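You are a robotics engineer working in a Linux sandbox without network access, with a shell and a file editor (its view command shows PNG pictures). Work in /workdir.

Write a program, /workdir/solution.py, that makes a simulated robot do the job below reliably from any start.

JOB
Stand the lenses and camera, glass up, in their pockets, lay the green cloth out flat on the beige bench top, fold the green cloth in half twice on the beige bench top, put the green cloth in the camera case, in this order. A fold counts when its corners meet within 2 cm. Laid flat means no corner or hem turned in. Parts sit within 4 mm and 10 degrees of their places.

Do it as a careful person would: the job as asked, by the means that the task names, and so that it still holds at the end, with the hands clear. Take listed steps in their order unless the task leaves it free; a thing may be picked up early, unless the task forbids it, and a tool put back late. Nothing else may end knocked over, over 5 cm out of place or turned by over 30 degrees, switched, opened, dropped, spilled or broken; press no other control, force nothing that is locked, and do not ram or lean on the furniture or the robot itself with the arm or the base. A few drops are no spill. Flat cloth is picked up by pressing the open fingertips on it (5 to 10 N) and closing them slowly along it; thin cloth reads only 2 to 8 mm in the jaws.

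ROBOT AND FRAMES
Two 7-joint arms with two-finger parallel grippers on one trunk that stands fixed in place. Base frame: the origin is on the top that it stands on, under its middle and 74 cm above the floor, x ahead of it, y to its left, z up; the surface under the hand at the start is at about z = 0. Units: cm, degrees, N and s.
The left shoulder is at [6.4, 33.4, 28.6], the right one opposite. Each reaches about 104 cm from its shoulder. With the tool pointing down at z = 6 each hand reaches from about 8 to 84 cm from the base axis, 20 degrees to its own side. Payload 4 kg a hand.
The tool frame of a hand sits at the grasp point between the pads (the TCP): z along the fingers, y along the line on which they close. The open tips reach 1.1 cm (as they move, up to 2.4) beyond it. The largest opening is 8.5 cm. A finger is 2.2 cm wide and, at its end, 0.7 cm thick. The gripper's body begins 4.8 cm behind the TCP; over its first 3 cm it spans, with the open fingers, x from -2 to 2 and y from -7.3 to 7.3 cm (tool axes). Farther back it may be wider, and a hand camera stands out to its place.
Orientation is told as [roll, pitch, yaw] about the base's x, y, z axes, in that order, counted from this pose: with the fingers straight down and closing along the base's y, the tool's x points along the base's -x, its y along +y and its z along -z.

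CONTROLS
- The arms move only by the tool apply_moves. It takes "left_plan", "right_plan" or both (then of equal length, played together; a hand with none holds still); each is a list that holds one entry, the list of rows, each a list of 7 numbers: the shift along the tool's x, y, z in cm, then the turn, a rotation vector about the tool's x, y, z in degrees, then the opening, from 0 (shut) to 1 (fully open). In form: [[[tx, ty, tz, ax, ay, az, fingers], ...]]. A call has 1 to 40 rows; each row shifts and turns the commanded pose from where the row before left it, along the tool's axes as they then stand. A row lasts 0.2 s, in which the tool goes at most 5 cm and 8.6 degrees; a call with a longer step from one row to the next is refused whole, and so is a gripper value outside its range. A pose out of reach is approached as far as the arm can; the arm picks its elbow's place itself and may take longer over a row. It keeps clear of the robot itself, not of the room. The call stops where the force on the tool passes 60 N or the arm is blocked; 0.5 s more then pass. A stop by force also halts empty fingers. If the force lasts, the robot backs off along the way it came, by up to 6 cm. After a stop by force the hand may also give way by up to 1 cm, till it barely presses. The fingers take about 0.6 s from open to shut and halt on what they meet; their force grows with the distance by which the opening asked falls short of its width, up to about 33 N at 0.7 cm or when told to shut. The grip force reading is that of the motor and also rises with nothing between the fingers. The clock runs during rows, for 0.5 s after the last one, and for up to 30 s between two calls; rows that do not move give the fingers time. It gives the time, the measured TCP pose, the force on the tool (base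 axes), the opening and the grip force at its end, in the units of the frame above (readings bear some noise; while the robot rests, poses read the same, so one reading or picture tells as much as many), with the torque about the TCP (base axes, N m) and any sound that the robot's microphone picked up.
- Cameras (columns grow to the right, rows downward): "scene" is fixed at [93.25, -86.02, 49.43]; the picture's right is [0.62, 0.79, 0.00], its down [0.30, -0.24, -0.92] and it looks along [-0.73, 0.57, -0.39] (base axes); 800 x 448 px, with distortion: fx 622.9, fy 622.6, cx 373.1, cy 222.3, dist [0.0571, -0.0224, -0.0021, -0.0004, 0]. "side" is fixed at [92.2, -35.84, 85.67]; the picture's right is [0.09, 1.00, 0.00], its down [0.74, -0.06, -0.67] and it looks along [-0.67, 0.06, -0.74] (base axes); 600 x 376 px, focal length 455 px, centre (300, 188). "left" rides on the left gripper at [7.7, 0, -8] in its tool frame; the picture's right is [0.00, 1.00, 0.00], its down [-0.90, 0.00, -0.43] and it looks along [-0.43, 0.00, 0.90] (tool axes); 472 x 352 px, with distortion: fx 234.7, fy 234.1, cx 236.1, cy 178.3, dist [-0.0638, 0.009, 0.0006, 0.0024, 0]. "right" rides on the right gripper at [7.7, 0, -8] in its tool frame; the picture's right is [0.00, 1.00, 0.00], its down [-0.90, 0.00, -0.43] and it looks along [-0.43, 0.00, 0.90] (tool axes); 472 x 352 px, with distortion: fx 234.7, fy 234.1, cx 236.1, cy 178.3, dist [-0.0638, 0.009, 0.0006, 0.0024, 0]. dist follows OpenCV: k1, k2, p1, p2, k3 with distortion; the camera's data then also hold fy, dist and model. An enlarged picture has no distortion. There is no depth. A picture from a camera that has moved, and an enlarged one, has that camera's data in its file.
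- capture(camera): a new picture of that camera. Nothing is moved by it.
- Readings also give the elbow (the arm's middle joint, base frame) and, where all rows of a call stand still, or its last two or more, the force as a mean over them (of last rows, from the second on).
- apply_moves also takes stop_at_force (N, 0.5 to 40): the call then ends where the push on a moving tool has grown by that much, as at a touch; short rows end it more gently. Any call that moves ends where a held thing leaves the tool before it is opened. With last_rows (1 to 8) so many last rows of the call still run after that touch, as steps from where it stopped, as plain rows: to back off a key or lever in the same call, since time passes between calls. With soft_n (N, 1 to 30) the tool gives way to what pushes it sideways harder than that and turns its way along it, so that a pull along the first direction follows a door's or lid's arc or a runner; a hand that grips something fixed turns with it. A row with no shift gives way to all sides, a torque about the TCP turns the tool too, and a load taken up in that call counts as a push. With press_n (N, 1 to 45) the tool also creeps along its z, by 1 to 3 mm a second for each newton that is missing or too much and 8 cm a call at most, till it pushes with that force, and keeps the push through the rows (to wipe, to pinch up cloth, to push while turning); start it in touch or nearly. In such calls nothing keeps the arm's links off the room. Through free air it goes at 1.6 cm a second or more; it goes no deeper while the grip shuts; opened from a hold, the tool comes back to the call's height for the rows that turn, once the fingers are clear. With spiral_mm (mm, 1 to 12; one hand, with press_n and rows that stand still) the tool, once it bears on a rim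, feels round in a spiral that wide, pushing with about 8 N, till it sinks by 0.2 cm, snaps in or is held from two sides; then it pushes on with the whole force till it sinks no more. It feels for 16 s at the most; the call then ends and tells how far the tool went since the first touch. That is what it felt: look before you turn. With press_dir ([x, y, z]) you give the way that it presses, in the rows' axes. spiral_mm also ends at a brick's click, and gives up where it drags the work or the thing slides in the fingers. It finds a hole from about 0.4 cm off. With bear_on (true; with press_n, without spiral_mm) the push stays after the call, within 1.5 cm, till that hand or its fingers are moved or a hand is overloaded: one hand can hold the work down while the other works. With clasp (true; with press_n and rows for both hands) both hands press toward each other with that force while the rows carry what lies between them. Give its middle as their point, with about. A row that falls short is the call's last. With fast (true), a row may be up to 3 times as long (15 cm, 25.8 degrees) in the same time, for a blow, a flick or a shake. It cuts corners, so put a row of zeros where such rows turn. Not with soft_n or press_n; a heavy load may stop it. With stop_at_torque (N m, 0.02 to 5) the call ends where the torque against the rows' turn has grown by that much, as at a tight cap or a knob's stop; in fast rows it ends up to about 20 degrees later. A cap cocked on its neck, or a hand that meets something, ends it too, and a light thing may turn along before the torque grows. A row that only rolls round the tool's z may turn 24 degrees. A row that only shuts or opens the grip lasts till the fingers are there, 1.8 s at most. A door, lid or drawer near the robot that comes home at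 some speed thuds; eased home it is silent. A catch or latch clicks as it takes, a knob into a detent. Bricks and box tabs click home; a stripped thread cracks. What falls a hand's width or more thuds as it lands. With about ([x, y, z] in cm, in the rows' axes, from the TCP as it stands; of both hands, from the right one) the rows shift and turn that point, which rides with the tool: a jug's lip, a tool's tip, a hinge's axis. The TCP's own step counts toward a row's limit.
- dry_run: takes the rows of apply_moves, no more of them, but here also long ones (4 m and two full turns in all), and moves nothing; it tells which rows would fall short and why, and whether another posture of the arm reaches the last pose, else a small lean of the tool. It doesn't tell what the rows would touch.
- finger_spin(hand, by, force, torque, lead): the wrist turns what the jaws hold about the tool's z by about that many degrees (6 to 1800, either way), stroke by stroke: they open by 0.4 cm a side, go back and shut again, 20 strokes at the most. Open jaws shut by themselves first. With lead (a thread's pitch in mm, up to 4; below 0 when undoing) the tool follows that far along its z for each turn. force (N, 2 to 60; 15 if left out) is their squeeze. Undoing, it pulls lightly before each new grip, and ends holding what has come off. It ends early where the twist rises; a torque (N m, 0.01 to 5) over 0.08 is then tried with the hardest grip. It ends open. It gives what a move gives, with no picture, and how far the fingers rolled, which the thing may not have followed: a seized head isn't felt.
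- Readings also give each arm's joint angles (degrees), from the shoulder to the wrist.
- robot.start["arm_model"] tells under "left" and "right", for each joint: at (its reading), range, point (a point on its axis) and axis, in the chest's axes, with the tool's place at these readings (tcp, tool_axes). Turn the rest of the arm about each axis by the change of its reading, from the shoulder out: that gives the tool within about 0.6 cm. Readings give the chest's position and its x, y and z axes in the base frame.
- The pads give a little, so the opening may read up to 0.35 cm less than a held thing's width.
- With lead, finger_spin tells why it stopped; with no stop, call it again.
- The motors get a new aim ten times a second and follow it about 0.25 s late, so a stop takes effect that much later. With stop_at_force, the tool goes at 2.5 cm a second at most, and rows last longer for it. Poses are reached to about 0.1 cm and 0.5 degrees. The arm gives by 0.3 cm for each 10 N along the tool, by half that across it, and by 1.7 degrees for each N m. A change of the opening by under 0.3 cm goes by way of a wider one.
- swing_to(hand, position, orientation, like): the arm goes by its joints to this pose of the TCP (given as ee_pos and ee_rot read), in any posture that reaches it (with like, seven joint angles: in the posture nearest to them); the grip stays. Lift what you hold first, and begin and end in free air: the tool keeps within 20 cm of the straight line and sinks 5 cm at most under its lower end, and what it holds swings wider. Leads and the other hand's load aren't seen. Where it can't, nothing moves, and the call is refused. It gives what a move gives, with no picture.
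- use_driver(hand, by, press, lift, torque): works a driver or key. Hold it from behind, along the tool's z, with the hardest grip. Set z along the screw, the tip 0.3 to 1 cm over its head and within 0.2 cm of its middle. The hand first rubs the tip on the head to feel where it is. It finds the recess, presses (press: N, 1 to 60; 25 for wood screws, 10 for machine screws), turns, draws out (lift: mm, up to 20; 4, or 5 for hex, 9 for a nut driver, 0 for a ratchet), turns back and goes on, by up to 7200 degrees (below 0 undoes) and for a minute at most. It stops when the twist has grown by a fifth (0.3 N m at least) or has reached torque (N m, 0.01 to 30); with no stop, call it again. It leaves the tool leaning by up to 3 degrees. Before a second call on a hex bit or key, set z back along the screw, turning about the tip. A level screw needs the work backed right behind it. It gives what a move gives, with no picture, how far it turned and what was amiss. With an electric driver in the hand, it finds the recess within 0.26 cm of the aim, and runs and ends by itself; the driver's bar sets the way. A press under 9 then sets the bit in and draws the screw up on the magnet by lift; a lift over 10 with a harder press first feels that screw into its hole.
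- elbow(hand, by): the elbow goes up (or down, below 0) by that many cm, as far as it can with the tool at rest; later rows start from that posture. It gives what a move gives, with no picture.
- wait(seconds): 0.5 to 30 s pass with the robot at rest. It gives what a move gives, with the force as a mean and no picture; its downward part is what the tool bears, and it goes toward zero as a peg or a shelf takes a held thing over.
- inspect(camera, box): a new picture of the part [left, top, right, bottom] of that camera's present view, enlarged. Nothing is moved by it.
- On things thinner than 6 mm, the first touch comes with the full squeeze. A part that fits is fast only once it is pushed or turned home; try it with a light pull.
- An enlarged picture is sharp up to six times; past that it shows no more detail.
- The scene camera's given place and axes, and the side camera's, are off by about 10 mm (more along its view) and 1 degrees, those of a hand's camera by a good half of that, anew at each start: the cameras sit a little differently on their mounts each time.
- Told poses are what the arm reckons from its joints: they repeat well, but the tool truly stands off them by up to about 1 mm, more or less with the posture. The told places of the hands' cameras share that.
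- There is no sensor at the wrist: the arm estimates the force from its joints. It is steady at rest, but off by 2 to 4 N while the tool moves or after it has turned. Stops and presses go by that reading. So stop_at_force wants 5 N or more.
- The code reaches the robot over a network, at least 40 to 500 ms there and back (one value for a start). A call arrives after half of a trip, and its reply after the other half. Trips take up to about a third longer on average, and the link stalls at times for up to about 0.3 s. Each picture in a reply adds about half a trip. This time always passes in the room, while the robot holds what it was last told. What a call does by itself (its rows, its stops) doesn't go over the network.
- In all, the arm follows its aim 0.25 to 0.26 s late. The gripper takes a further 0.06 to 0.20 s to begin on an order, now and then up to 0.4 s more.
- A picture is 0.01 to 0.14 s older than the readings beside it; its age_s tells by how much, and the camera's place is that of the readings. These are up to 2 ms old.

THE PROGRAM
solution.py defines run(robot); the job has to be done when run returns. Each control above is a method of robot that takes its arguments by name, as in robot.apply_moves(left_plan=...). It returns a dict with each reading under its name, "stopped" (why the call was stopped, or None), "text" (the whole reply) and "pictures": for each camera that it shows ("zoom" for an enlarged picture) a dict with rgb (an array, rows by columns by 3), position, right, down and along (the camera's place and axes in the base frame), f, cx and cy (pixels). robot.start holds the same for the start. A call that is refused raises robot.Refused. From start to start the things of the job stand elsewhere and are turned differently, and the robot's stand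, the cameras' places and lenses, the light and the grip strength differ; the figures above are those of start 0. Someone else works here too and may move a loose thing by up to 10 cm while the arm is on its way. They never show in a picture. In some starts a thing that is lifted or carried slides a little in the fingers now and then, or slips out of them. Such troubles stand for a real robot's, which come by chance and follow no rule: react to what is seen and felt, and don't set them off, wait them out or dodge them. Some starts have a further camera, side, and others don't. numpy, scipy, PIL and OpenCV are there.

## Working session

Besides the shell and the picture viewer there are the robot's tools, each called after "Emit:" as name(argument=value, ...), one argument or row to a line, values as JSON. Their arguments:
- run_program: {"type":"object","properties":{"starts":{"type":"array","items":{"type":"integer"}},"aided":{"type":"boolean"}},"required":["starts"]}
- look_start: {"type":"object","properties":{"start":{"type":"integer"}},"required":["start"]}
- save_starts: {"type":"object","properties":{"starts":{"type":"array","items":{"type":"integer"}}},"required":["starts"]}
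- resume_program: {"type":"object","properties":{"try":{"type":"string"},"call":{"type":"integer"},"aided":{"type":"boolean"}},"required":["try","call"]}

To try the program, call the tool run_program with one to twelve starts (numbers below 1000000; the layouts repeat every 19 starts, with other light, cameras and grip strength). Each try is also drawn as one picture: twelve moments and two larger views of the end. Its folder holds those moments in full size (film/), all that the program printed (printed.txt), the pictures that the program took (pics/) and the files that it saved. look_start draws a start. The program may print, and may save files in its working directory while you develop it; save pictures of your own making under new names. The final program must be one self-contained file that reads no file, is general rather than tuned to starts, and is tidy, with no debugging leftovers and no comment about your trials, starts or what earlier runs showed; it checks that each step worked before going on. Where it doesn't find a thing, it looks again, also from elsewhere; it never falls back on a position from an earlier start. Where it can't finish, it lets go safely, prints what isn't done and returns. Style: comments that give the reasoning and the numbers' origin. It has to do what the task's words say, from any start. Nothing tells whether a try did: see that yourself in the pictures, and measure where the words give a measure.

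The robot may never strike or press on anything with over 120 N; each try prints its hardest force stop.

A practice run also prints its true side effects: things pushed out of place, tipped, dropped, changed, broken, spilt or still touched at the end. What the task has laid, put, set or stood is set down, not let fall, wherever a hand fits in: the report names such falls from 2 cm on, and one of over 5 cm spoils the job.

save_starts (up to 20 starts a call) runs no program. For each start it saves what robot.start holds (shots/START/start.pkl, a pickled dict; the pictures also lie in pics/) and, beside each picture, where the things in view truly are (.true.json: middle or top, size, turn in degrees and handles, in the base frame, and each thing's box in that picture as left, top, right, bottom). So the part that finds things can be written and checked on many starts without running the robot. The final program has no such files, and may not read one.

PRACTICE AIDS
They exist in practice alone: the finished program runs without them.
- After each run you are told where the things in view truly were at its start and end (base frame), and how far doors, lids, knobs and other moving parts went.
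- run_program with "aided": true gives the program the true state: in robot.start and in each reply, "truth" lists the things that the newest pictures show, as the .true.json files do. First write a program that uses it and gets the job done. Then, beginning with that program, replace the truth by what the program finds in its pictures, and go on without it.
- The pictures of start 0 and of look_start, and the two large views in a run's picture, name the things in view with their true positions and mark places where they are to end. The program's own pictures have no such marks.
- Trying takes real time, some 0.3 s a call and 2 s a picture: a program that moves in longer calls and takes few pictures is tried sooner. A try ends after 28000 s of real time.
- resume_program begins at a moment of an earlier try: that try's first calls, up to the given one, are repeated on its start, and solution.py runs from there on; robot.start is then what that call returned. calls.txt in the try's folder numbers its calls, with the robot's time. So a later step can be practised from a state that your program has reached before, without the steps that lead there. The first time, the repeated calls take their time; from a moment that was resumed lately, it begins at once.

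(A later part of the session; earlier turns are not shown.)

View /workdir/dev/side0.png

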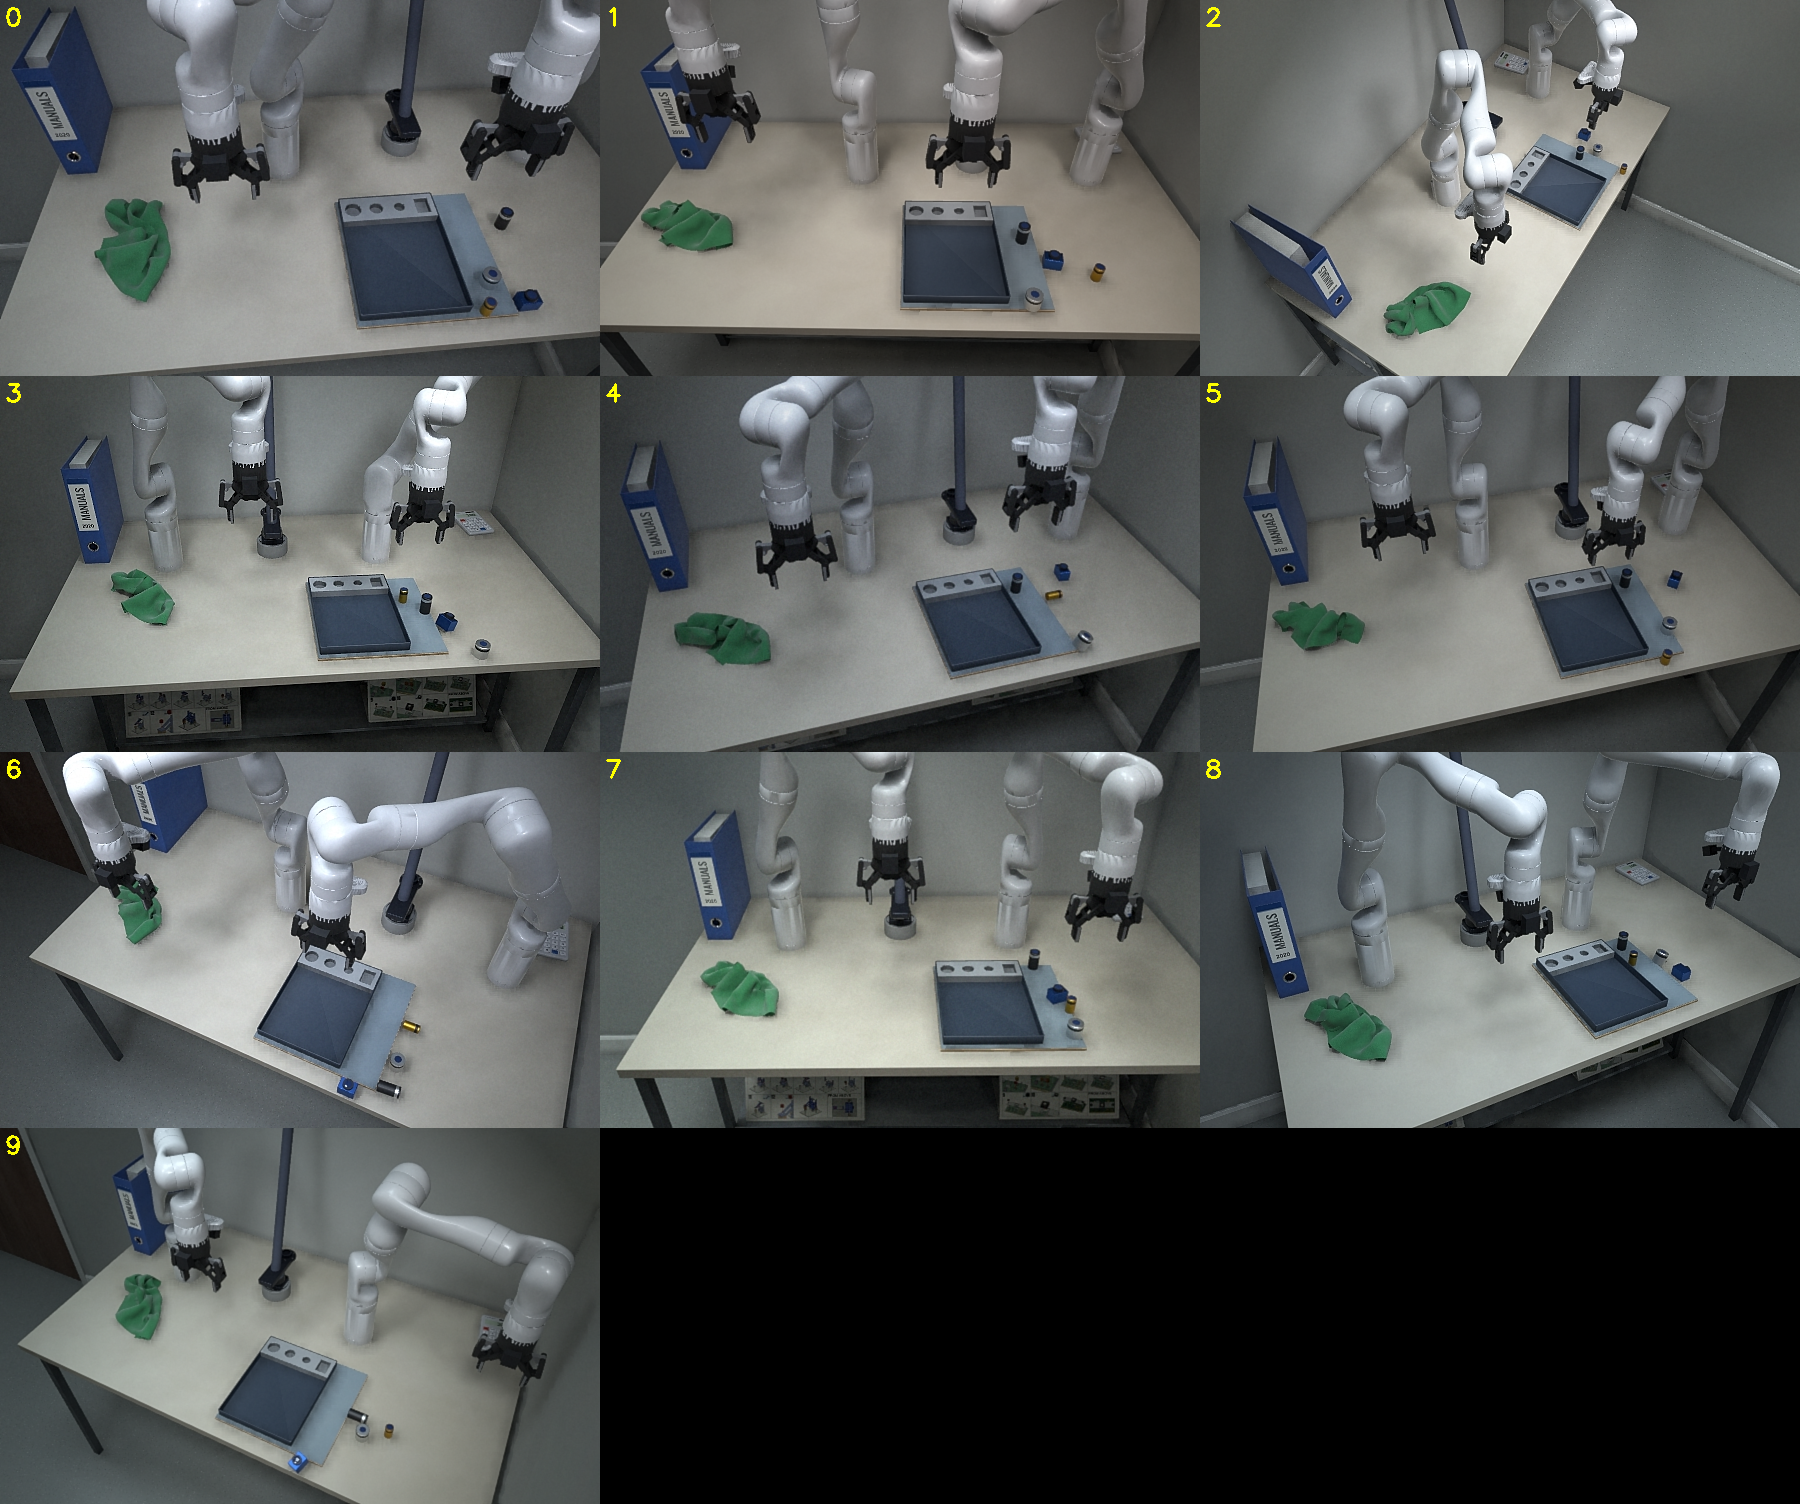

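View /workdir/dev/side1.png

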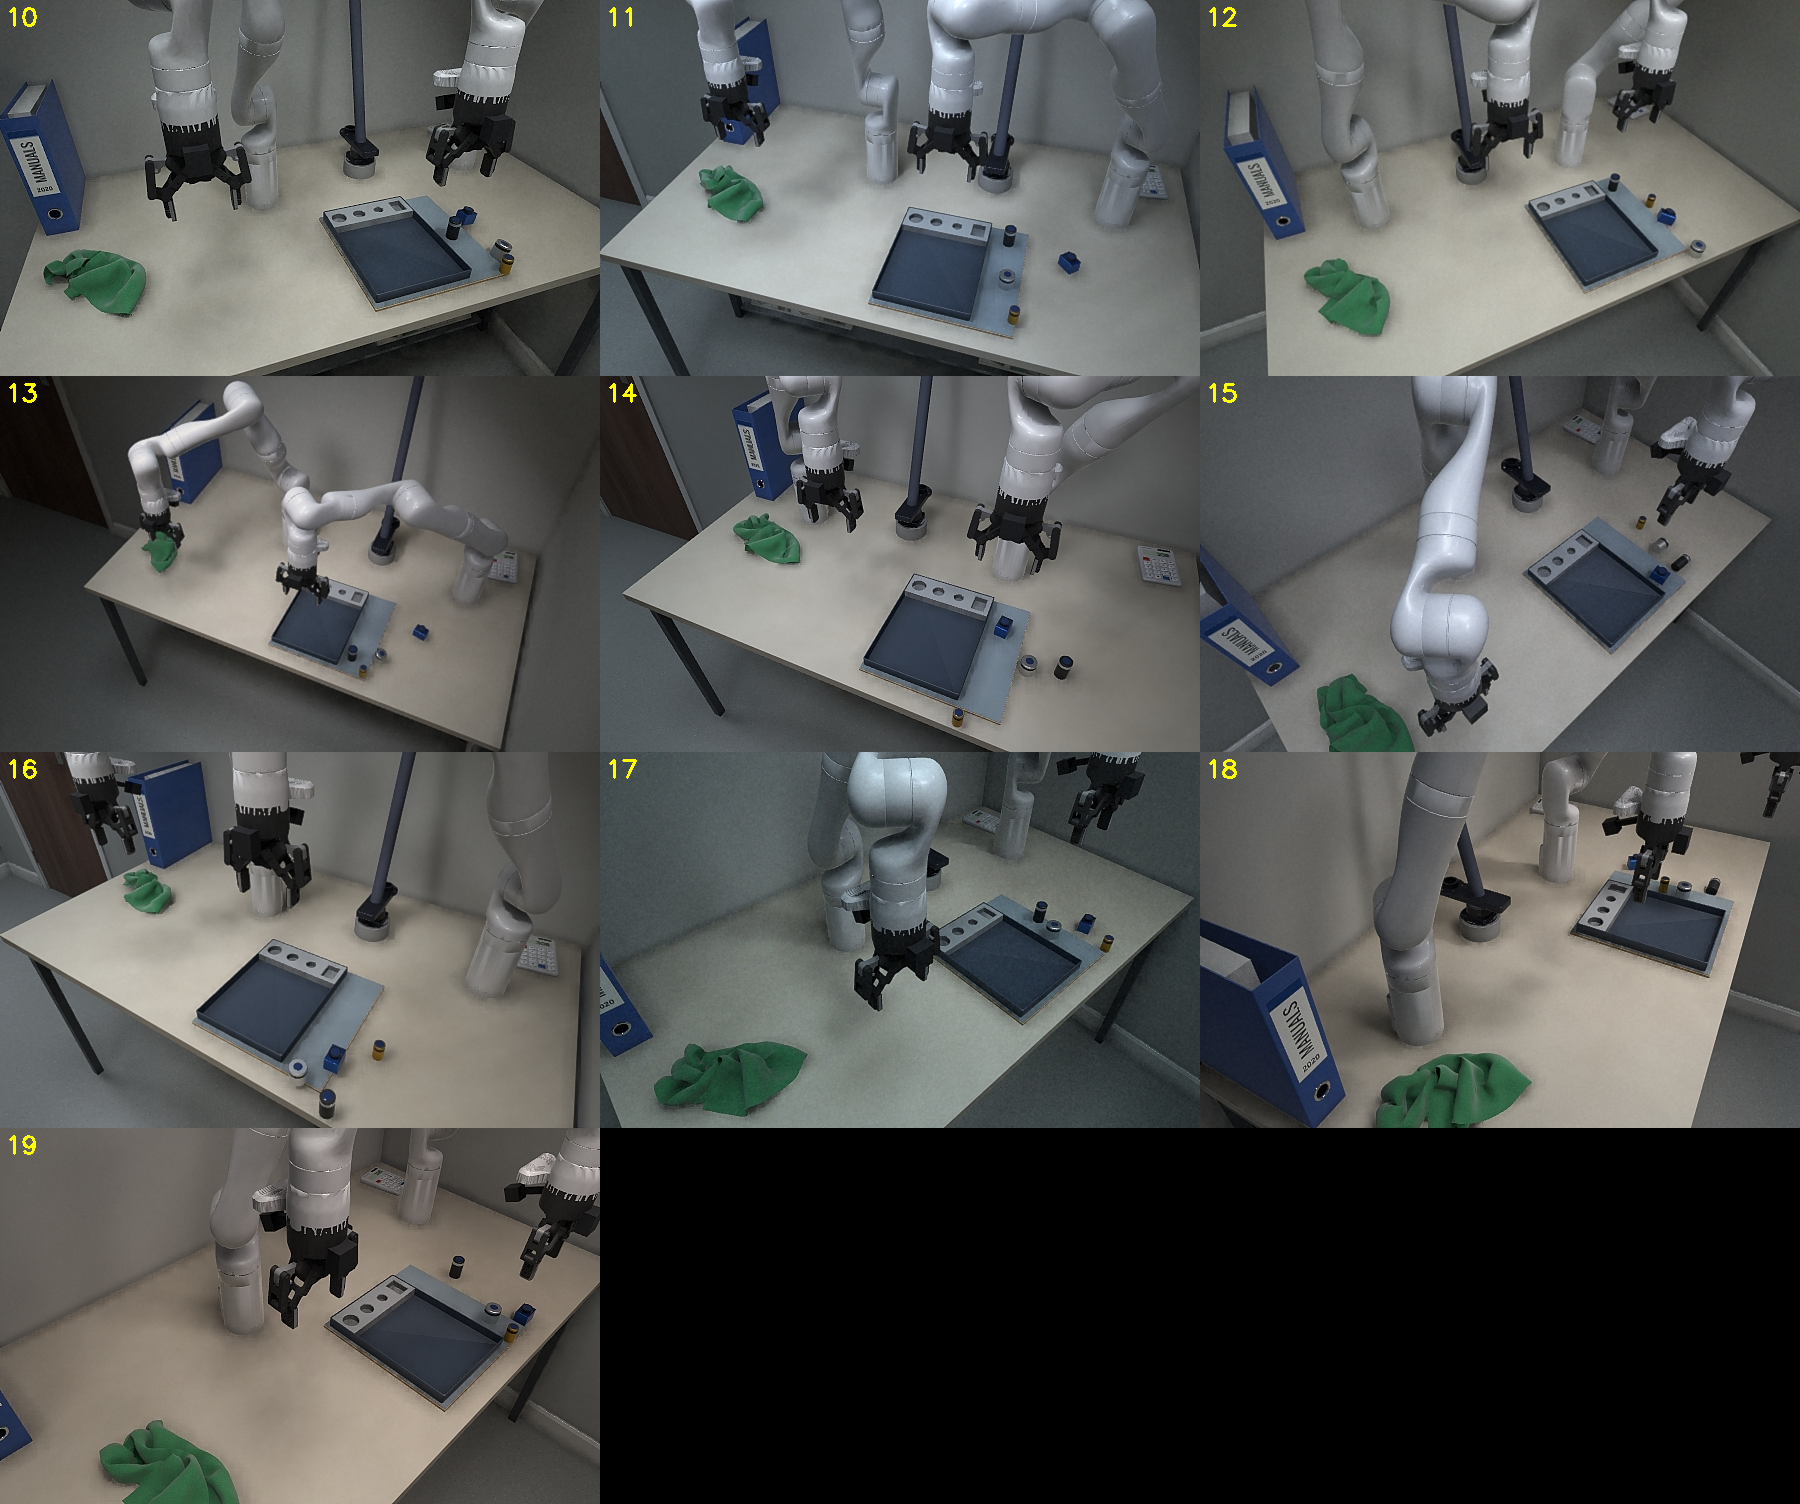

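```bash
cd /workdir; python3 -c "
import json,glob,pickle
for s in range(20):
    T={}
    for f in glob.glob(f'shots/{s}/pics/*.true.json'):
        for t in json.load(open(f))['things']:
            T[t['name']+('T' if 'top' in t else '')]=t
    d=pickle.load(open(f'shots/{s}/start.pkl','rb'))
    print('==',s,d['left_ee_pos'],d['right_ee_pos'],list(d['pictures']),d['pictures']['scene']['position'])
    for n,t in sorted(T.items()):
        t.pop('box',None);t.pop('name')
        if 'corners' in t: t.pop('corners')
        print('  ',n,*t.values())
"
```

```text
== 0 [45.98, -0.55, 36.22] [41.78, -43.59, 30.48] ['scene', 'right', 'left', 'side'] [ 93.25 -86.02  49.43]
   beige bench topT [16.5, -19.5, 0.0] [144.0, 80.0] 90.0
   black lens [30.3, 17.3, 2.7] [2.9, 2.9, 5.4] -10.0 0 [0.0, 5.4]
   blue camera [50.6, 14.5, 2.0] [3.0, 4.2, 4.0] 2.0 0 [0.0, 4.0]
   camera case [36.5, -9.0, 2.2] [22.8, 30.6, 2.6] 90.0 0 [0.9, 3.5]
   camera caseT [39.9, -9.0, 1.3] [22.0, 22.8] 90.0
   camera kit board [36.5, -4.5, 0.5] [33.0, 33.0, 0.9] 90.0 0 [0.0, 0.9]
   gold lens [51.9, 5.3, 3.0] [2.3, 2.3, 4.2] 37.0 0 [0.9, 5.1]
   green cloth [27.1, -67.5, 1.6] 5.7 [[22.1, -74.5, 0.1], [17.9, -68.2, 0.1], [40.0, -69.1, 0.1], [25.5, -75.7, 0.1]] 0.27
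   silver lens [45.5, 8.2, 2.8] [3.6, 3.6, 3.8] -157.0 0 [0.9, 4.7]
== 1 [45.12, -8.91, 29.53] [35.77, -55.51, 32.91] ['scene', 'right', 'left', 'side'] [ 78.54 -97.25  59.28]
   beige bench topT [16.5, -19.5, 0.0] [144.0, 80.0] 90.0
   black lens [33.1, 8.6, 3.6] [2.9, 2.9, 5.4] 64.0 0 [0.9, 6.3]
   blue camera [40.0, 14.5, 2.0] [3.0, 4.2, 4.0] 169.0 0 [0.0, 4.0]
   camera case [36.5, -9.0, 2.2] [22.8, 30.6, 2.6] 90.0 0 [0.9, 3.5]
   camera caseT [39.9, -9.0, 1.3] [22.0, 22.8] 90.0
   camera kit board [36.5, -4.5, 0.5] [33.0, 33.0, 0.9] 90.0 0 [0.0, 0.9]
   gold lens [43.8, 23.5, 2.1] [2.3, 2.3, 4.2] -167.0 0 [0.0, 4.2]
   green cloth [28.1, -77.1, 1.7] 5.7 [[29.9, -85.4, 0.1], [19.5, -80.7, 0.2], [36.5, -66.8, 0.1], [33.5, -82.6, 0.1]] 0.23
   silver lens [51.8, 7.2, 2.8] [3.6, 3.6, 3.8] 45.0 0 [0.9, 4.7]
== 2 [45.89, -3.28, 36.17] [42.2, -59.9, 34.83] ['scene', 'right', 'left', 'side'] [106.88  20.29  37.89]
   black lens [38.0, 8.0, 3.6] [2.9, 2.9, 5.4] -99.0 0 [0.9, 6.3]
   blue camera [34.6, 19.2, 2.0] [3.0, 4.2, 4.0] 90.0 0 [0.0, 4.0]
   camera case [36.5, -9.0, 2.2] [22.8, 30.6, 2.6] 90.0 0 [0.9, 3.5]
   camera caseT [39.9, -9.0, 1.3] [22.0, 22.8] 90.0
   camera kit board [36.5, -4.5, 0.5] [33.0, 33.0, 0.9] 90.0 0 [0.0, 0.9]
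   gold lens [54.9, 10.7, 2.1] [2.3, 2.3, 4.2] 26.0 0 [0.0, 4.2]
   green cloth [24.6, -73.0, 1.5] 7.1 [[24.4, -80.4, 0.1], [15.1, -78.6, 0.1], [33.2, -68.0, 0.1], [28.7, -79.7, 0.2]] 0.25
   silver lens [42.5, 14.3, 1.9] [3.6, 3.6, 3.8] -89.0 0 [0.0, 3.8]
== 3 [42.77, 33.61, 27.93] [37.2, -5.72, 32.13] ['scene', 'right', 'left', 'side'] [107.76 -50.75  57.96]
   beige bench topT [16.5, 10.5, 0.0] [144.0, 80.0] 90.0
   black lens [36.7, 40.5, 3.6] [2.9, 2.9, 5.4] -156.0 0 [0.9, 6.3]
   blue camera [42.8, 44.6, 2.4] [3.0, 4.2, 4.0] -61.0 19 [0.0, 4.7]
   camera case [36.5, 21.0, 2.2] [22.8, 30.6, 2.6] 90.0 0 [0.9, 3.5]
   camera caseT [39.9, 21.0, 1.3] [22.0, 22.8] 90.0
   camera kit board [36.5, 25.5, 0.5] [33.0, 33.0, 0.9] 90.0 0 [0.0, 0.9]
   gold lens [31.6, 35.6, 3.0] [2.3, 2.3, 4.2] 71.0 0 [0.9, 5.1]
   green cloth [23.2, -37.6, 2.0] 7.3 [[19.7, -47.1, 0.1], [14.1, -37.3, 0.2], [32.0, -37.2, 0.1], [25.2, -44.0, 0.1]] 0.22
   silver lens [53.9, 49.9, 1.9] [3.6, 3.6, 3.8] -162.0 0 [0.0, 3.8]
== 4 [45.92, -2.4, 36.17] [46.6, -50.97, 32.35] ['scene', 'right', 'left', 'side'] [  63.56 -106.57   46.43]
   beige bench topT [16.5, -19.5, 0.0] [144.0, 80.0] 90.0
   black lens [29.2, 6.0, 3.6] [2.9, 2.9, 5.4] -3.0 0 [0.9, 6.3]
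   blue camera [26.1, 21.8, 2.0] [3.0, 4.2, 4.0] -97.0 0 [0.0, 4.0]
   camera case [36.5, -9.0, 2.2] [22.8, 30.6, 2.6] 90.0 0 [0.9, 3.5]
   camera caseT [39.9, -9.0, 1.3] [22.0, 22.8] 90.0
   camera kit board [36.5, -4.5, 0.5] [33.0, 33.0, 0.9] 90.0 0 [0.0, 0.9]
   gold lens [33.8, 15.3, 1.1] [2.3, 2.3, 4.2] -179.0 90 [-0.2, 2.5]
   green cloth [26.1, -71.9, 1.7] 6.6 [[26.2, -82.3, 0.1], [17.0, -76.5, 0.1], [33.8, -69.0, 0.1], [29.9, -76.2, 0.2]] 0.22
   silver lens [51.7, 13.4, 2.4] [3.6, 3.6, 3.8] 142.0 22 [-0.3, 5.1]
== 5 [37.26, -5.14, 23.19] [37.26, -53.43, 35.75] ['scene', 'right', 'left', 'side'] [142.73  21.41  53.96]
   beige bench topT [16.5, -19.5, 0.0] [144.0, 80.0] 90.0
   black lens [27.7, 6.5, 3.6] [2.9, 2.9, 5.4] -69.0 0 [0.9, 6.3]
   blue camera [29.8, 21.2, 2.0] [3.0, 4.2, 4.0] 48.0 0 [0.0, 4.0]
   camera case [36.5, -9.0, 2.2] [22.8, 30.6, 2.6] 90.0 0 [0.9, 3.5]
   camera caseT [39.9, -9.0, 1.3] [22.0, 22.8] 90.0
   camera kit board [36.5, -4.5, 0.5] [33.0, 33.0, 0.9] 90.0 0 [0.0, 0.9]
   gold lens [54.3, 6.0, 2.1] [2.3, 2.3, 4.2] 79.0 0 [0.0, 4.2]
   green cloth [21.8, -78.6, 2.0] 8.0 [[21.3, -86.5, 0.1], [12.6, -82.6, 1.3], [27.6, -73.3, 0.3], [23.7, -85.7, 0.1]] 0.19
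   silver lens [45.8, 10.8, 2.8] [3.6, 3.6, 3.8] 53.0 0 [0.9, 4.7]
== 6 [45.71, -4.91, 36.21] [46.94, -53.23, 31.92] ['scene', 'right', 'left', 'side'] [ 92.45 -84.48  52.72]
   beige bench topT [16.5, -19.5, 0.0] [144.0, 80.0] 90.0
   black lens [51.6, 14.8, 1.4] [2.9, 2.9, 5.4] -175.0 90 [-0.2, 3.1]
   blue camera [55.5, 5.9, 2.0] [3.0, 4.2, 4.0] 180.0 0 [0.0, 4.0]
   camera case [36.5, -9.0, 2.2] [22.8, 30.6, 2.6] 90.0 0 [0.9, 3.5]
   camera caseT [39.9, -9.0, 1.3] [22.0, 22.8] 90.0
   camera kit board [36.5, -4.5, 0.5] [33.0, 33.0, 0.9] 90.0 0 [0.0, 0.9]
   gold lens [33.3, 14.7, 1.1] [2.3, 2.3, 4.2] -179.0 90 [-0.2, 2.5]
   green cloth [28.1, -74.6, 1.9] 7.4 [[26.9, -81.3, 0.1], [18.8, -74.3, 0.1], [39.7, -71.5, 0.1], [30.5, -81.5, 0.2]] 0.22
   silver lens [44.6, 14.4, 1.9] [3.6, 3.6, 3.8] 19.0 0 [0.0, 3.8]
== 7 [46.98, 41.5, 26.75] [37.59, -1.63, 31.1] ['scene', 'right', 'left', 'side'] [111.81 -40.95  39.55]
   beige bench topT [16.5, 10.5, 0.0] [144.0, 80.0] 90.0
   black lens [21.4, 36.6, 3.6] [2.9, 2.9, 5.4] -179.0 0 [0.9, 6.3]
   blue camera [35.6, 39.5, 2.9] [3.0, 4.2, 4.0] -159.0 0 [0.9, 4.9]
   camera case [36.5, 21.0, 2.2] [22.8, 30.6, 2.6] 90.0 0 [0.9, 3.5]
   camera caseT [39.9, 21.0, 1.3] [22.0, 22.8] 90.0
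   camera kit board [36.5, 25.5, 0.5] [33.0, 33.0, 0.9] 90.0 0 [0.0, 0.9]
   gold lens [40.2, 41.5, 3.0] [2.3, 2.3, 4.2] -92.0 0 [0.9, 5.1]
   green cloth [28.6, -42.7, 1.8] 8.2 [[27.4, -50.4, 0.1], [19.3, -44.1, 0.3], [39.7, -37.8, 0.1], [30.5, -50.1, 0.2]] 0.26
   silver lens [48.7, 40.1, 2.8] [3.6, 3.6, 3.8] -154.0 0 [0.9, 4.7]
== 8 [48.45, 46.69, 28.13] [45.16, -8.65, 27.18] ['scene', 'right', 'left', 'side'] [ 83.19 -80.51  37.73]
   beige bench topT [16.5, 10.5, 0.0] [144.0, 80.0] 90.0
   black lens [25.1, 37.3, 3.6] [2.9, 2.9, 5.4] 90.0 0 [0.9, 6.3]
   blue camera [42.6, 45.4, 1.5] [3.0, 4.2, 4.0] -87.0 90 [0.0, 3.0]
   camera case [36.5, 21.0, 2.2] [22.8, 30.6, 2.6] 90.0 0 [0.9, 3.5]
   camera caseT [39.9, 21.0, 1.3] [22.0, 22.8] 90.0
   camera kit board [36.5, 25.5, 0.5] [33.0, 33.0, 0.9] 90.0 0 [0.0, 0.9]
   gold lens [32.8, 35.4, 3.0] [2.3, 2.3, 4.2] 102.0 0 [0.9, 5.1]
   green cloth [22.5, -44.7, 1.7] 7.6 [[17.2, -51.1, 0.1], [12.2, -42.0, 0.1], [34.4, -44.4, 0.1], [21.1, -51.2, 2.8]] 0.24
   silver lens [35.2, 43.5, 2.4] [3.6, 3.6, 3.8] -64.0 20 [-0.2, 5.0]
== 9 [28.99, 74.62, 30.68] [37.63, 0.13, 35.78] ['scene', 'right', 'left', 'side'] [106.21 -68.52  35.4 ]
   beige bench topT [16.5, 10.5, 0.0] [144.0, 80.0] 90.0
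   black lens [35.3, 44.7, 1.4] [2.9, 2.9, 5.4] 0.0 90 [-0.5, 3.4]
   blue camera [55.5, 36.3, 2.4] [3.0, 4.2, 4.0] -109.0 14 [0.0, 4.9]
   camera case [36.5, 21.0, 2.2] [22.8, 30.6, 2.6] 90.0 0 [0.9, 3.5]
   camera caseT [39.9, 21.0, 1.3] [22.0, 22.8] 90.0
   camera kit board [36.5, 25.5, 0.5] [33.0, 33.0, 0.9] 90.0 0 [0.0, 0.9]
   gold lens [36.4, 54.1, 2.1] [2.3, 2.3, 4.2] 20.0 0 [0.0, 4.2]
   green cloth [24.8, -38.3, 1.6] 7.4 [[21.4, -46.1, 0.1], [14.0, -38.5, 1.0], [39.0, -30.8, 0.1], [25.1, -45.9, 0.3]] 0.28
   silver lens [40.1, 47.8, 1.9] [3.6, 3.6, 3.8] 0.0 0 [0.0, 3.8]
== 10 [53.79, -7.68, 30.31] [49.26, -50.74, 30.4] ['scene', 'right', 'left', 'side'] [  -3.21 -111.82   50.92]
   beige bench topT [16.5, -19.5, 0.0] [144.0, 80.0] 90.0
   black lens [38.4, 7.1, 3.6] [2.9, 2.9, 5.4] 174.0 0 [0.9, 6.3]
   blue camera [33.6, 14.6, 2.4] [3.0, 4.2, 4.0] -169.0 12 [0.0, 4.8]
   camera case [36.5, -9.0, 2.2] [22.8, 30.6, 2.6] 90.0 0 [0.9, 3.5]
   camera caseT [39.9, -9.0, 1.3] [22.0, 22.8] 90.0
   camera kit board [36.5, -4.5, 0.5] [33.0, 33.0, 0.9] 90.0 0 [0.0, 0.9]
   gold lens [52.4, 10.8, 3.0] [2.3, 2.3, 4.2] -122.0 0 [0.9, 5.1]
   green cloth [24.9, -75.2, 1.8] 6.3 [[23.6, -84.9, 0.1], [15.5, -78.7, 0.1], [34.7, -73.0, 0.1], [26.4, -82.2, 0.2]] 0.24
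   silver lens [47.6, 13.6, 2.4] [3.6, 3.6, 3.8] -94.0 19 [-0.1, 4.8]
== 11 [45.61, -6.28, 36.26] [42.17, -53.07, 32.93] ['scene', 'right', 'left', 'side'] [   4.27 -112.7    49.61]
   beige bench topT [16.5, -19.5, 0.0] [144.0, 80.0] 90.0
   black lens [25.1, 7.3, 3.6] [2.9, 2.9, 5.4] 90.0 0 [0.9, 6.3]
   blue camera [28.1, 22.4, 2.0] [3.0, 4.2, 4.0] -46.0 0 [0.0, 4.0]
   camera case [36.5, -9.0, 2.2] [22.8, 30.6, 2.6] 90.0 0 [0.9, 3.5]
   camera caseT [39.9, -9.0, 1.3] [22.0, 22.8] 90.0
   camera kit board [36.5, -4.5, 0.5] [33.0, 33.0, 0.9] 90.0 0 [0.0, 0.9]
   gold lens [48.8, 11.4, 3.0] [2.3, 2.3, 4.2] -37.0 0 [0.9, 5.1]
   green cloth [27.0, -72.6, 2.0] 7.7 [[26.6, -82.1, 0.1], [17.3, -76.5, 0.1], [34.3, -68.1, 0.1], [28.7, -77.9, 1.4]] 0.24
   silver lens [39.0, 8.5, 2.8] [3.6, 3.6, 3.8] 85.0 0 [0.9, 4.7]
== 12 [36.02, 28.58, 34.7] [37.2, -5.56, 36.13] ['scene', 'right', 'left', 'side'] [123.61  -2.09  42.52]
   beige bench topT [16.5, 10.5, 0.0] [144.0, 80.0] 90.0
   black lens [25.1, 37.3, 3.6] [2.9, 2.9, 5.4] 90.0 0 [0.9, 6.3]
   blue camera [42.2, 43.6, 2.5] [3.0, 4.2, 4.0] -40.0 15 [0.0, 5.1]
   camera case [36.5, 21.0, 2.2] [22.8, 30.6, 2.6] 90.0 0 [0.9, 3.5]
   camera caseT [39.9, 21.0, 1.3] [22.0, 22.8] 90.0
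   camera kit board [36.5, 25.5, 0.5] [33.0, 33.0, 0.9] 90.0 0 [0.0, 0.9]
   gold lens [35.1, 43.8, 2.1] [2.3, 2.3, 4.2] -87.0 0 [0.0, 4.2]
   green cloth [28.9, -43.8, 1.8] 7.0 [[25.2, -51.5, 0.1], [18.7, -43.2, 0.5], [36.4, -43.7, 1.6], [31.0, -51.4, 0.1]] 0.22
   silver lens [54.5, 43.1, 1.9] [3.6, 3.6, 3.8] 120.0 0 [0.0, 3.8]
== 13 [53.7, -8.5, 32.25] [45.96, -59.57, 25.39] ['scene', 'right', 'left', 'side'] [ 88.48 -94.08  49.61]
   beige bench topT [16.5, -19.5, 0.0] [144.0, 80.0] 90.0
   black lens [47.2, 5.7, 3.6] [2.9, 2.9, 5.4] 176.0 0 [0.9, 6.3]
   blue camera [29.3, 22.9, 2.0] [3.0, 4.2, 4.0] -13.0 0 [0.0, 4.0]
   camera case [36.5, -9.0, 2.2] [22.8, 30.6, 2.6] 90.0 0 [0.9, 3.5]
   camera caseT [39.9, -9.0, 1.3] [22.0, 22.8] 90.0
   camera kit board [36.5, -4.5, 0.5] [33.0, 33.0, 0.9] 90.0 0 [0.0, 0.9]
   gold lens [51.5, 10.7, 3.0] [2.3, 2.3, 4.2] 46.0 0 [0.9, 5.1]
   green cloth [28.2, -78.8, 2.0] 6.6 [[24.3, -89.9, 0.1], [18.5, -78.2, 0.2], [39.1, -76.5, 1.3], [33.1, -85.4, 0.3]] 0.2
   silver lens [43.8, 13.5, 2.4] [3.6, 3.6, 3.8] 6.0 20 [-0.1, 4.8]
== 14 [41.65, 34.95, 34.18] [37.42, -3.56, 28.19] ['scene', 'right', 'left', 'side'] [137.35 -73.49  54.24]
   beige bench topT [16.5, 10.5, 0.0] [144.0, 80.0] 90.0
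   black lens [35.5, 51.7, 2.7] [2.9, 2.9, 5.4] -39.0 0 [0.0, 5.4]
   blue camera [29.3, 36.7, 2.9] [3.0, 4.2, 4.0] -99.0 0 [0.9, 4.9]
   camera case [36.5, 21.0, 2.2] [22.8, 30.6, 2.6] 90.0 0 [0.9, 3.5]
   camera caseT [39.9, 21.0, 1.3] [22.0, 22.8] 90.0
   camera kit board [36.5, 25.5, 0.5] [33.0, 33.0, 0.9] 90.0 0 [0.0, 0.9]
   gold lens [55.9, 33.6, 2.1] [2.3, 2.3, 4.2] -158.0 0 [0.0, 4.2]
   green cloth [22.5, -39.7, 1.8] 6.3 [[22.8, -47.0, 0.1], [13.5, -44.0, 0.1], [30.1, -31.0, 0.1], [26.9, -45.6, 0.2]] 0.24
   silver lens [37.6, 44.4, 1.9] [3.6, 3.6, 3.8] 56.0 0 [0.0, 3.8]
== 15 [45.82, -4.09, 36.21] [45.13, -60.21, 25.65] ['scene', 'right', 'left', 'side'] [100.18  35.83  34.41]
   beige bench topT [16.5, -19.5, 0.0] [144.0, 80.0] 90.0
   black lens [48.2, 15.6, 1.4] [2.9, 2.9, 5.4] 178.0 90 [-0.5, 3.4]
   blue camera [47.0, 6.6, 2.9] [3.0, 4.2, 4.0] -83.0 0 [0.9, 4.9]
   camera case [36.5, -9.0, 2.2] [22.8, 30.6, 2.6] 90.0 0 [0.9, 3.5]
   camera caseT [39.9, -9.0, 1.3] [22.0, 22.8] 90.0
   camera kit board [36.5, -4.5, 0.5] [33.0, 33.0, 0.9] 90.0 0 [0.0, 0.9]
   gold lens [31.3, 18.9, 2.1] [2.3, 2.3, 4.2] -9.0 0 [0.0, 4.2]
   green cloth [24.3, -77.2, 1.7] 5.6 [[18.1, -83.1, 0.1], [13.9, -72.8, 0.4], [39.1, -76.5, 0.3], [22.7, -84.1, 0.9]] 0.24
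   silver lens [40.5, 16.1, 1.8] [3.6, 3.6, 3.8] -5.0 90 [-0.3, 3.8]
== 16 [45.87, -3.04, 36.18] [41.74, -46.82, 32.69] ['scene', 'right', 'left', 'side'] [  22.69 -117.18   43.42]
   beige bench topT [16.5, -19.5, 0.0] [144.0, 80.0] 90.0
   black lens [55.6, 14.6, 2.7] [2.9, 2.9, 5.4] 106.0 0 [0.0, 5.4]
   blue camera [46.3, 11.4, 2.9] [3.0, 4.2, 4.0] 93.0 0 [0.9, 4.9]
   camera case [36.5, -9.0, 2.2] [22.8, 30.6, 2.6] 90.0 0 [0.9, 3.5]
   camera caseT [39.9, -9.0, 1.3] [22.0, 22.8] 90.0
   camera kit board [36.5, -4.5, 0.5] [33.0, 33.0, 0.9] 90.0 0 [0.0, 0.9]
   gold lens [39.6, 18.0, 2.1] [2.3, 2.3, 4.2] 3.0 0 [0.0, 4.2]
   green cloth [18.4, -73.6, 1.9] 7.3 [[19.6, -81.5, 0.1], [9.5, -78.8, 0.7], [25.3, -67.5, 0.1], [24.6, -78.9, 0.1]] 0.23
   silver lens [52.8, 6.8, 2.8] [3.6, 3.6, 3.8] -36.0 0 [0.9, 4.7]
== 17 [46.0, -1.62, 36.19] [44.83, -48.46, 25.75] ['scene', 'right', 'left', 'side'] [102.58  25.96  35.15]
   black lens [34.3, 9.9, 3.6] [2.9, 2.9, 5.4] -171.0 0 [0.9, 6.3]
   blue camera [44.2, 17.3, 2.0] [3.0, 4.2, 4.0] 12.0 0 [0.0, 4.0]
   camera case [36.5, -9.0, 2.2] [22.8, 30.6, 2.6] 90.0 0 [0.9, 3.5]
   camera caseT [39.9, -9.0, 1.3] [22.0, 22.8] 90.0
   camera kit board [36.5, -4.5, 0.5] [33.0, 33.0, 0.9] 90.0 0 [0.0, 0.9]
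   gold lens [51.9, 13.7, 2.1] [2.3, 2.3, 4.2] 24.0 0 [0.0, 4.2]
   green cloth [23.0, -74.4, 2.1] 7.6 [[22.7, -83.0, 0.1], [13.0, -77.3, 0.7], [31.6, -66.2, 0.1], [26.5, -80.3, 0.4]] 0.24
   silver lens [40.3, 7.3, 2.8] [3.6, 3.6, 3.8] 90.0 0 [0.9, 4.7]
== 18 [53.57, 43.05, 27.13] [37.55, -1.56, 25.45] ['scene', 'right', 'left', 'side'] [122.01 -10.71  40.75]
   beige bench topT [16.5, 10.5, 0.0] [144.0, 80.0] 90.0
   black lens [46.7, 45.3, 1.4] [2.9, 2.9, 5.4] -180.0 90 [-0.5, 3.4]
   blue camera [24.5, 47.5, 2.0] [3.0, 4.2, 4.0] -60.0 0 [0.0, 4.0]
   camera case [36.5, 21.0, 2.2] [22.8, 30.6, 2.6] 90.0 0 [0.9, 3.5]
   camera caseT [39.9, 21.0, 1.3] [22.0, 22.8] 90.0
   camera kit board [36.5, 25.5, 0.5] [33.0, 33.0, 0.9] 90.0 0 [0.0, 0.9]
   gold lens [35.1, 37.3, 3.0] [2.3, 2.3, 4.2] 41.0 0 [0.9, 5.1]
   green cloth [18.5, -43.6, 1.7] 6.7 [[18.5, -52.7, 0.1], [9.2, -46.3, 0.4], [28.7, -39.9, 0.1], [20.5, -50.8, 0.1]] 0.25
   silver lens [40.3, 37.3, 2.8] [3.6, 3.6, 3.8] 90.0 0 [0.9, 4.7]
== 19 [54.2, -4.1, 28.84] [38.99, -44.52, 34.12] ['scene', 'right', 'left', 'side'] [  59.58 -149.13   50.58]
   beige bench topT [16.5, -19.5, 0.0] [144.0, 80.0] 90.0
   black lens [30.3, 17.3, 2.7] [2.9, 2.9, 5.4] -10.0 0 [0.0, 5.4]
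   blue camera [50.6, 14.5, 2.0] [3.0, 4.2, 4.0] 2.0 0 [0.0, 4.0]
   camera case [36.5, -9.0, 2.2] [22.8, 30.6, 2.6] 90.0 0 [0.9, 3.5]
   camera caseT [39.9, -9.0, 1.3] [22.0, 22.8] 90.0
   camera kit board [36.5, -4.5, 0.5] [33.0, 33.0, 0.9] 90.0 0 [0.0, 0.9]
   gold lens [51.9, 5.3, 3.0] [2.3, 2.3, 4.2] 37.0 0 [0.9, 5.1]
   green cloth [27.1, -67.5, 1.6] 5.7 [[22.1, -74.5, 0.1], [17.9, -68.2, 0.1], [40.0, -69.1, 0.1], [25.5, -75.7, 0.1]] 0.27
   silver lens [45.5, 8.2, 2.8] [3.6, 3.6, 3.8] -157.0 0 [0.9, 4.7]
```

```bash
cd /workdir; python3 -c "import mujoco; print(mujoco.__version__)"; cat > dev/base0.py <<'EOF'
import numpy as np, cv2, time, pickle
from scipy.spatial.transform import Rotation as Rot
DOWN = np.diag([-1.0, 1.0, -1.0])
def rot(r=0,p=0,y=0): return Rot.from_euler('xyz',[r,p,y],degrees=True).as_matrix()@DOWN
class B:
    def __init__(s, robot):
        s.r=robot; s.s=dict(robot.start); s.grip={h:(1.0 if s.s[h+'_width']>8 else 0.0 if s.s[h+'_gripper_force']>5 else s.s[h+'_width']/8.5) for h in('left','right')}
    def pos(s,h): return np.array(s.s[h+'_ee_pos'],float)
    def R(s,h): return rot(*s.s[h+'_ee_rot'])
    def up(s,d):
        s.s.update(d); return d
    def go(s, speed=20, turn=40, hold=0, **kw):
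        goals={h:kw.pop(h) for h in('left','right') if h in kw}
        goals={h:(g if isinstance(g,list) else [g]) for h,g in goals.items()}
        cur={h:(s.pos(h),s.R(h),s.grip[h]) for h in goals}
        rows={h:[] for h in goals}
        for i in range(len(next(iter(goals.values())))):
            n=1; tg={}
            for h in goals:
                g=list(goals[h][i])+[None]*3
                tg[h]=[c if x is None else x for x,c in zip(g,cur[h])]
                tg[h][0]=np.array(tg[h][0],float)
                n=max(n,np.linalg.norm(tg[h][0]-cur[h][0])/(speed*.2),np.degrees(Rot.from_matrix(cur[h][1].T@tg[h][1]).magnitude())/(turn*.2), g[3] or 0)
            n=int(np.ceil(n))
            for h in goals:
                p,R,g=cur[h]; rv=Rot.from_matrix(R.T@tg[h][1]).as_rotvec()/n
                for k in range(n):
                    Rk=R@Rot.from_rotvec(rv*k).as_matrix()
                    rows[h].append([*map(float,Rk.T@(tg[h][0]-p)/n),*map(float,np.degrees(rv)),float(np.clip(g+(tg[h][2]-g)*(k+1)/n,0,1))])
                cur[h]=tg[h]; s.grip[h]=tg[h][2]
        for h in goals: rows[h]+=[[0,0,0,0,0,0,float(s.grip[h])]]*hold
        N=len(next(iter(rows.values())))
        for a in range(0,N,40):
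            t=time.time(); c=s.s['clock']
            d=s.up(s.r.apply_moves(**{h+'_plan':[rows[h][a:a+40]] for h in goals},**kw))
            print('move',len(rows[h][a:a+40]),'sim %.1f real %.1f'%(d['clock']-c,time.time()-t),d['stopped'],[(h[0],d[h+'_ee_pos'],d[h+'_ee_rot'],d[h+'_force'],d[h+'_width'],d[h+'_gripper_force']) for h in goals])
            if d['stopped']: break
        return d
    def cap(s,c):
        t=time.time(); d=s.r.capture(camera=c); print('cap',c,'%.1f'%(time.time()-t)); s.last=d; return d['pictures'][c]
    def zoom(s,c,box):
        t=time.time(); d=s.r.inspect(camera=c,box=[int(b) for b in box]); s.last=d; p=d['pictures']['zoom']; print('zoom',c,box,'%.1f'%(time.time()-t),p['rgb'].shape,p['f'],p['cx'],p['cy']); return p
    def truth(s,name):
        for t in s.last.get('truth',[]):
            if t['name']==name: return t
EOF
cat dev/base0.py - > solution.py <<'EOF'
def run(robot):
    b=B(robot)
    print(robot.start.keys()); print(robot.start.get('truth'))
    d=b.go(left=([25,-9,18],rot(0,0,0)),right=([27,-67,22],rot(0,10,0)))
    print(d.keys(), d['pictures'].keys()); print(d['text'])
    b.cap('left'); print(b.last['text']); b.cap('right')
    p=b.zoom('left',[0,0,472,352]); print(b.last['text']); print({k:v for k,v in p.items() if k!='rgb'})
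    p=b.zoom('left',[118,40,354,216]); print({k:v for k,v in p.items() if k!='rgb'})
    b.zoom('right',[118,40,354,276])
    b.go(left=([47,10,18],rot(0,0,0)))
    b.zoom('left',[168,70,304,206])
    b.go(left=([44,22,15],rot(-35,0,0)))
    b.zoom('left',[118,40,354,216])
    b.zoom('scene',[580,180,720,290])
    b.zoom('scene',[415,190,550,280])
    b.go(left=(None,None,0.0),right=(None,None,0.3))
    b.zoom('left',[168,200,304,352])
    print(robot.dry_run(left_plan=[[[0,0,0,0,80,0,1],[0,0,0,0,0,170,1]]])['text'])
EOF
```

```text
3.10.0
```

Emit:
run_program(
  starts=[0],
  aided=true,
)

```text
start 0: the program ran to its end; ended at 15 s after 15 calls; force stops 0; side effects: none; picture: runs/002_start0/film.png
truly, at the start (base frame, cm): silver lens middle [45.5, 8.2, 2.8], turned -157.0 degrees; black lens middle [30.3, 17.3, 2.7], turned -10.0 degrees; gold lens middle [51.9, 5.3, 3.0], turned 37.0 degrees; blue camera middle [50.6, 14.5, 2.0], turned 2.0 degrees; green cloth middle [27.1, -67.5, 1.6], its own corners [[22.1, -74.5, 0.1], [17.9, -68.2, 0.1], [40.0, -69.1, 0.1], [25.5, -75.7, 0.1]], 27% lying open; beige bench top top [16.5, -19.5, 0.0], turned 90.0 degrees; camera case top [39.9, -9.0, 1.3], turned 90.0 degrees; camera kit board middle [36.5, -4.5, 0.5], turned 90.0 degrees; camera case middle [36.5, -9.0, 2.2], turned 90.0 degrees
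truly, at the end (base frame, cm): silver lens middle [45.5, 8.2, 2.8], turned -157.0 degrees; black lens middle [30.3, 17.3, 2.7], turned -10.0 degrees; gold lens middle [51.9, 5.3, 3.0], turned 37.0 degrees; blue camera middle [50.6, 14.5, 2.0], turned 2.0 degrees; green cloth middle [27.1, -67.5, 1.6], its own corners [[22.1, -74.5, 0.1], [17.9, -68.2, 0.1], [40.0, -69.1, 0.1], [25.5, -75.7, 0.1]], 27% lying open; beige bench top top [16.5, -19.5, 0.0], turned 90.0 degrees; camera case top [39.9, -9.0, 1.3], turned 90.0 degrees; camera kit board middle [36.5, -4.5, 0.5], turned 90.0 degrees; camera case middle [36.5, -9.0, 2.2], turned 90.0 degrees; ring binder middle [-10.5, -85.5, 15.9], turned 90.0 degrees
t_gripper_force: 0.1
left_joint angles: [70.6, 27.7, 7.4, 95.0, -3.9, 57.5, 118.1]
left_elbow: [13.0, 14.71, 65.8]
right_ee_pos: [27.0, -67.04, 21.99]
right_ee_rot: [0.3, 9.9, 0.0]
right_force: [1.2, -0.2, 1.2]
right_wrist_torque: [0.09, 0.13, 0.08]
right_width: 8.53
right_gripper_force: 0.0
right_joint angles: [-8.7, 34.7, 69.6, 98.6, -23.9, 72.6, -96.6]
right_elbow: [30.01, -37.59, 62.81]
left joints allow a turn about the tool's z of: [120.0, -270.0]
right joints allow a turn about the tool's z of: [120.0, -310.0]
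chest position: [0.01, -0.01, 28.58]
chest axes: [[1.0, -0.0001, 0.0], [0.0001, 1.0, 0.0], [0.0, 0.0, 1.0]]
cap left 1.3
taken
cap right 1.7
zoom left [0, 0, 472, 352] 1.3 (351, 472, 3) 211.0 238.7 178.2
0.90 times; it has an f, cx and cy of its own
{'position': array([17.39, -8.97, 25.97]), 'right': array([ 4.0e-04,  1.0e+00, -1.7e-03]), 'down': array([9.026e-01, 4.000e-04, 4.304e-01]), 'along': array([ 0.4304, -0.0017, -0.9026]), 'f': 211.0, 'cx': 238.7, 'cy': 178.2, 'age_s': 0.043}
zoom left [118, 40, 354, 216] 1.4 (351, 472, 3) 449.2 237.6 277.0
{'position': array([17.39, -8.97, 25.97]), 'right': array([ 4.0e-04,  1.0e+00, -1.6e-03]), 'down': array([9.026e-01, 3.000e-04, 4.304e-01]), 'along': array([ 0.4304, -0.0016, -0.9026]), 'f': 449.2, 'cx': 237.6, 'cy': 277.0, 'age_s': 0.034}
zoom right [118, 40, 354, 276] 1.4 (351, 472, 3) 335.2 237.1 206.6
move 8 sim 4.9 real 3.9 None [('l', [47.04, 10.04, 18.0], [0.0, 0.1, 0.0], [-2.0, -0.9, 0.2], 8.53, 0.0)]
zoom left [168, 70, 304, 206] 1.7 (351, 472, 3) 592.6 236.9 280.1
move 5 sim 3.8 real 4.0 stopped in row 5 (left hand): the arm was blocked (upper arm on something outside); the commanded pose is now the measured one [('l', [44.37, 18.29, 15.62], [-27.7, -0.9, -1.5], [-1.7, 1.1, 1.1], 8.53, 0.0)]
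zoom left [118, 40, 354, 216] 1.5 (351, 472, 3) 449.2 237.6 277.0
zoom scene [580, 180, 720, 290] 1.6 (448, 800, 3) 2549.1 -720.6 171.5
zoom scene [415, 190, 550, 280] 1.5 (448, 800, 3) 3100.0 -142.6 160.4
move 1 sim 3.3 real 3.0 None [('l', [44.36, 18.3, 15.62], [-27.7, -0.9, -1.5], [-2.0, 1.6, 1.0], 0.0, 23.7), ('r', [26.98, -67.05, 21.97], [0.2, 9.9, 0.0], [-2.0, 1.8, 2.1], 2.58, 0.1)]
zoom left [168, 200, 304, 352] 1.1 (351, 472, 3) 516.0 237.2 -48.0
left hand would fall short: row 1, 2 (row 1: joint 6 at its end (1 is at the shoulder); short by 0.0 cm and 19.0 degrees; no clear posture reaches the last pose from here; it does with the tool turned by [0.0, -29.0, 9.0] degrees about the base axes)
```

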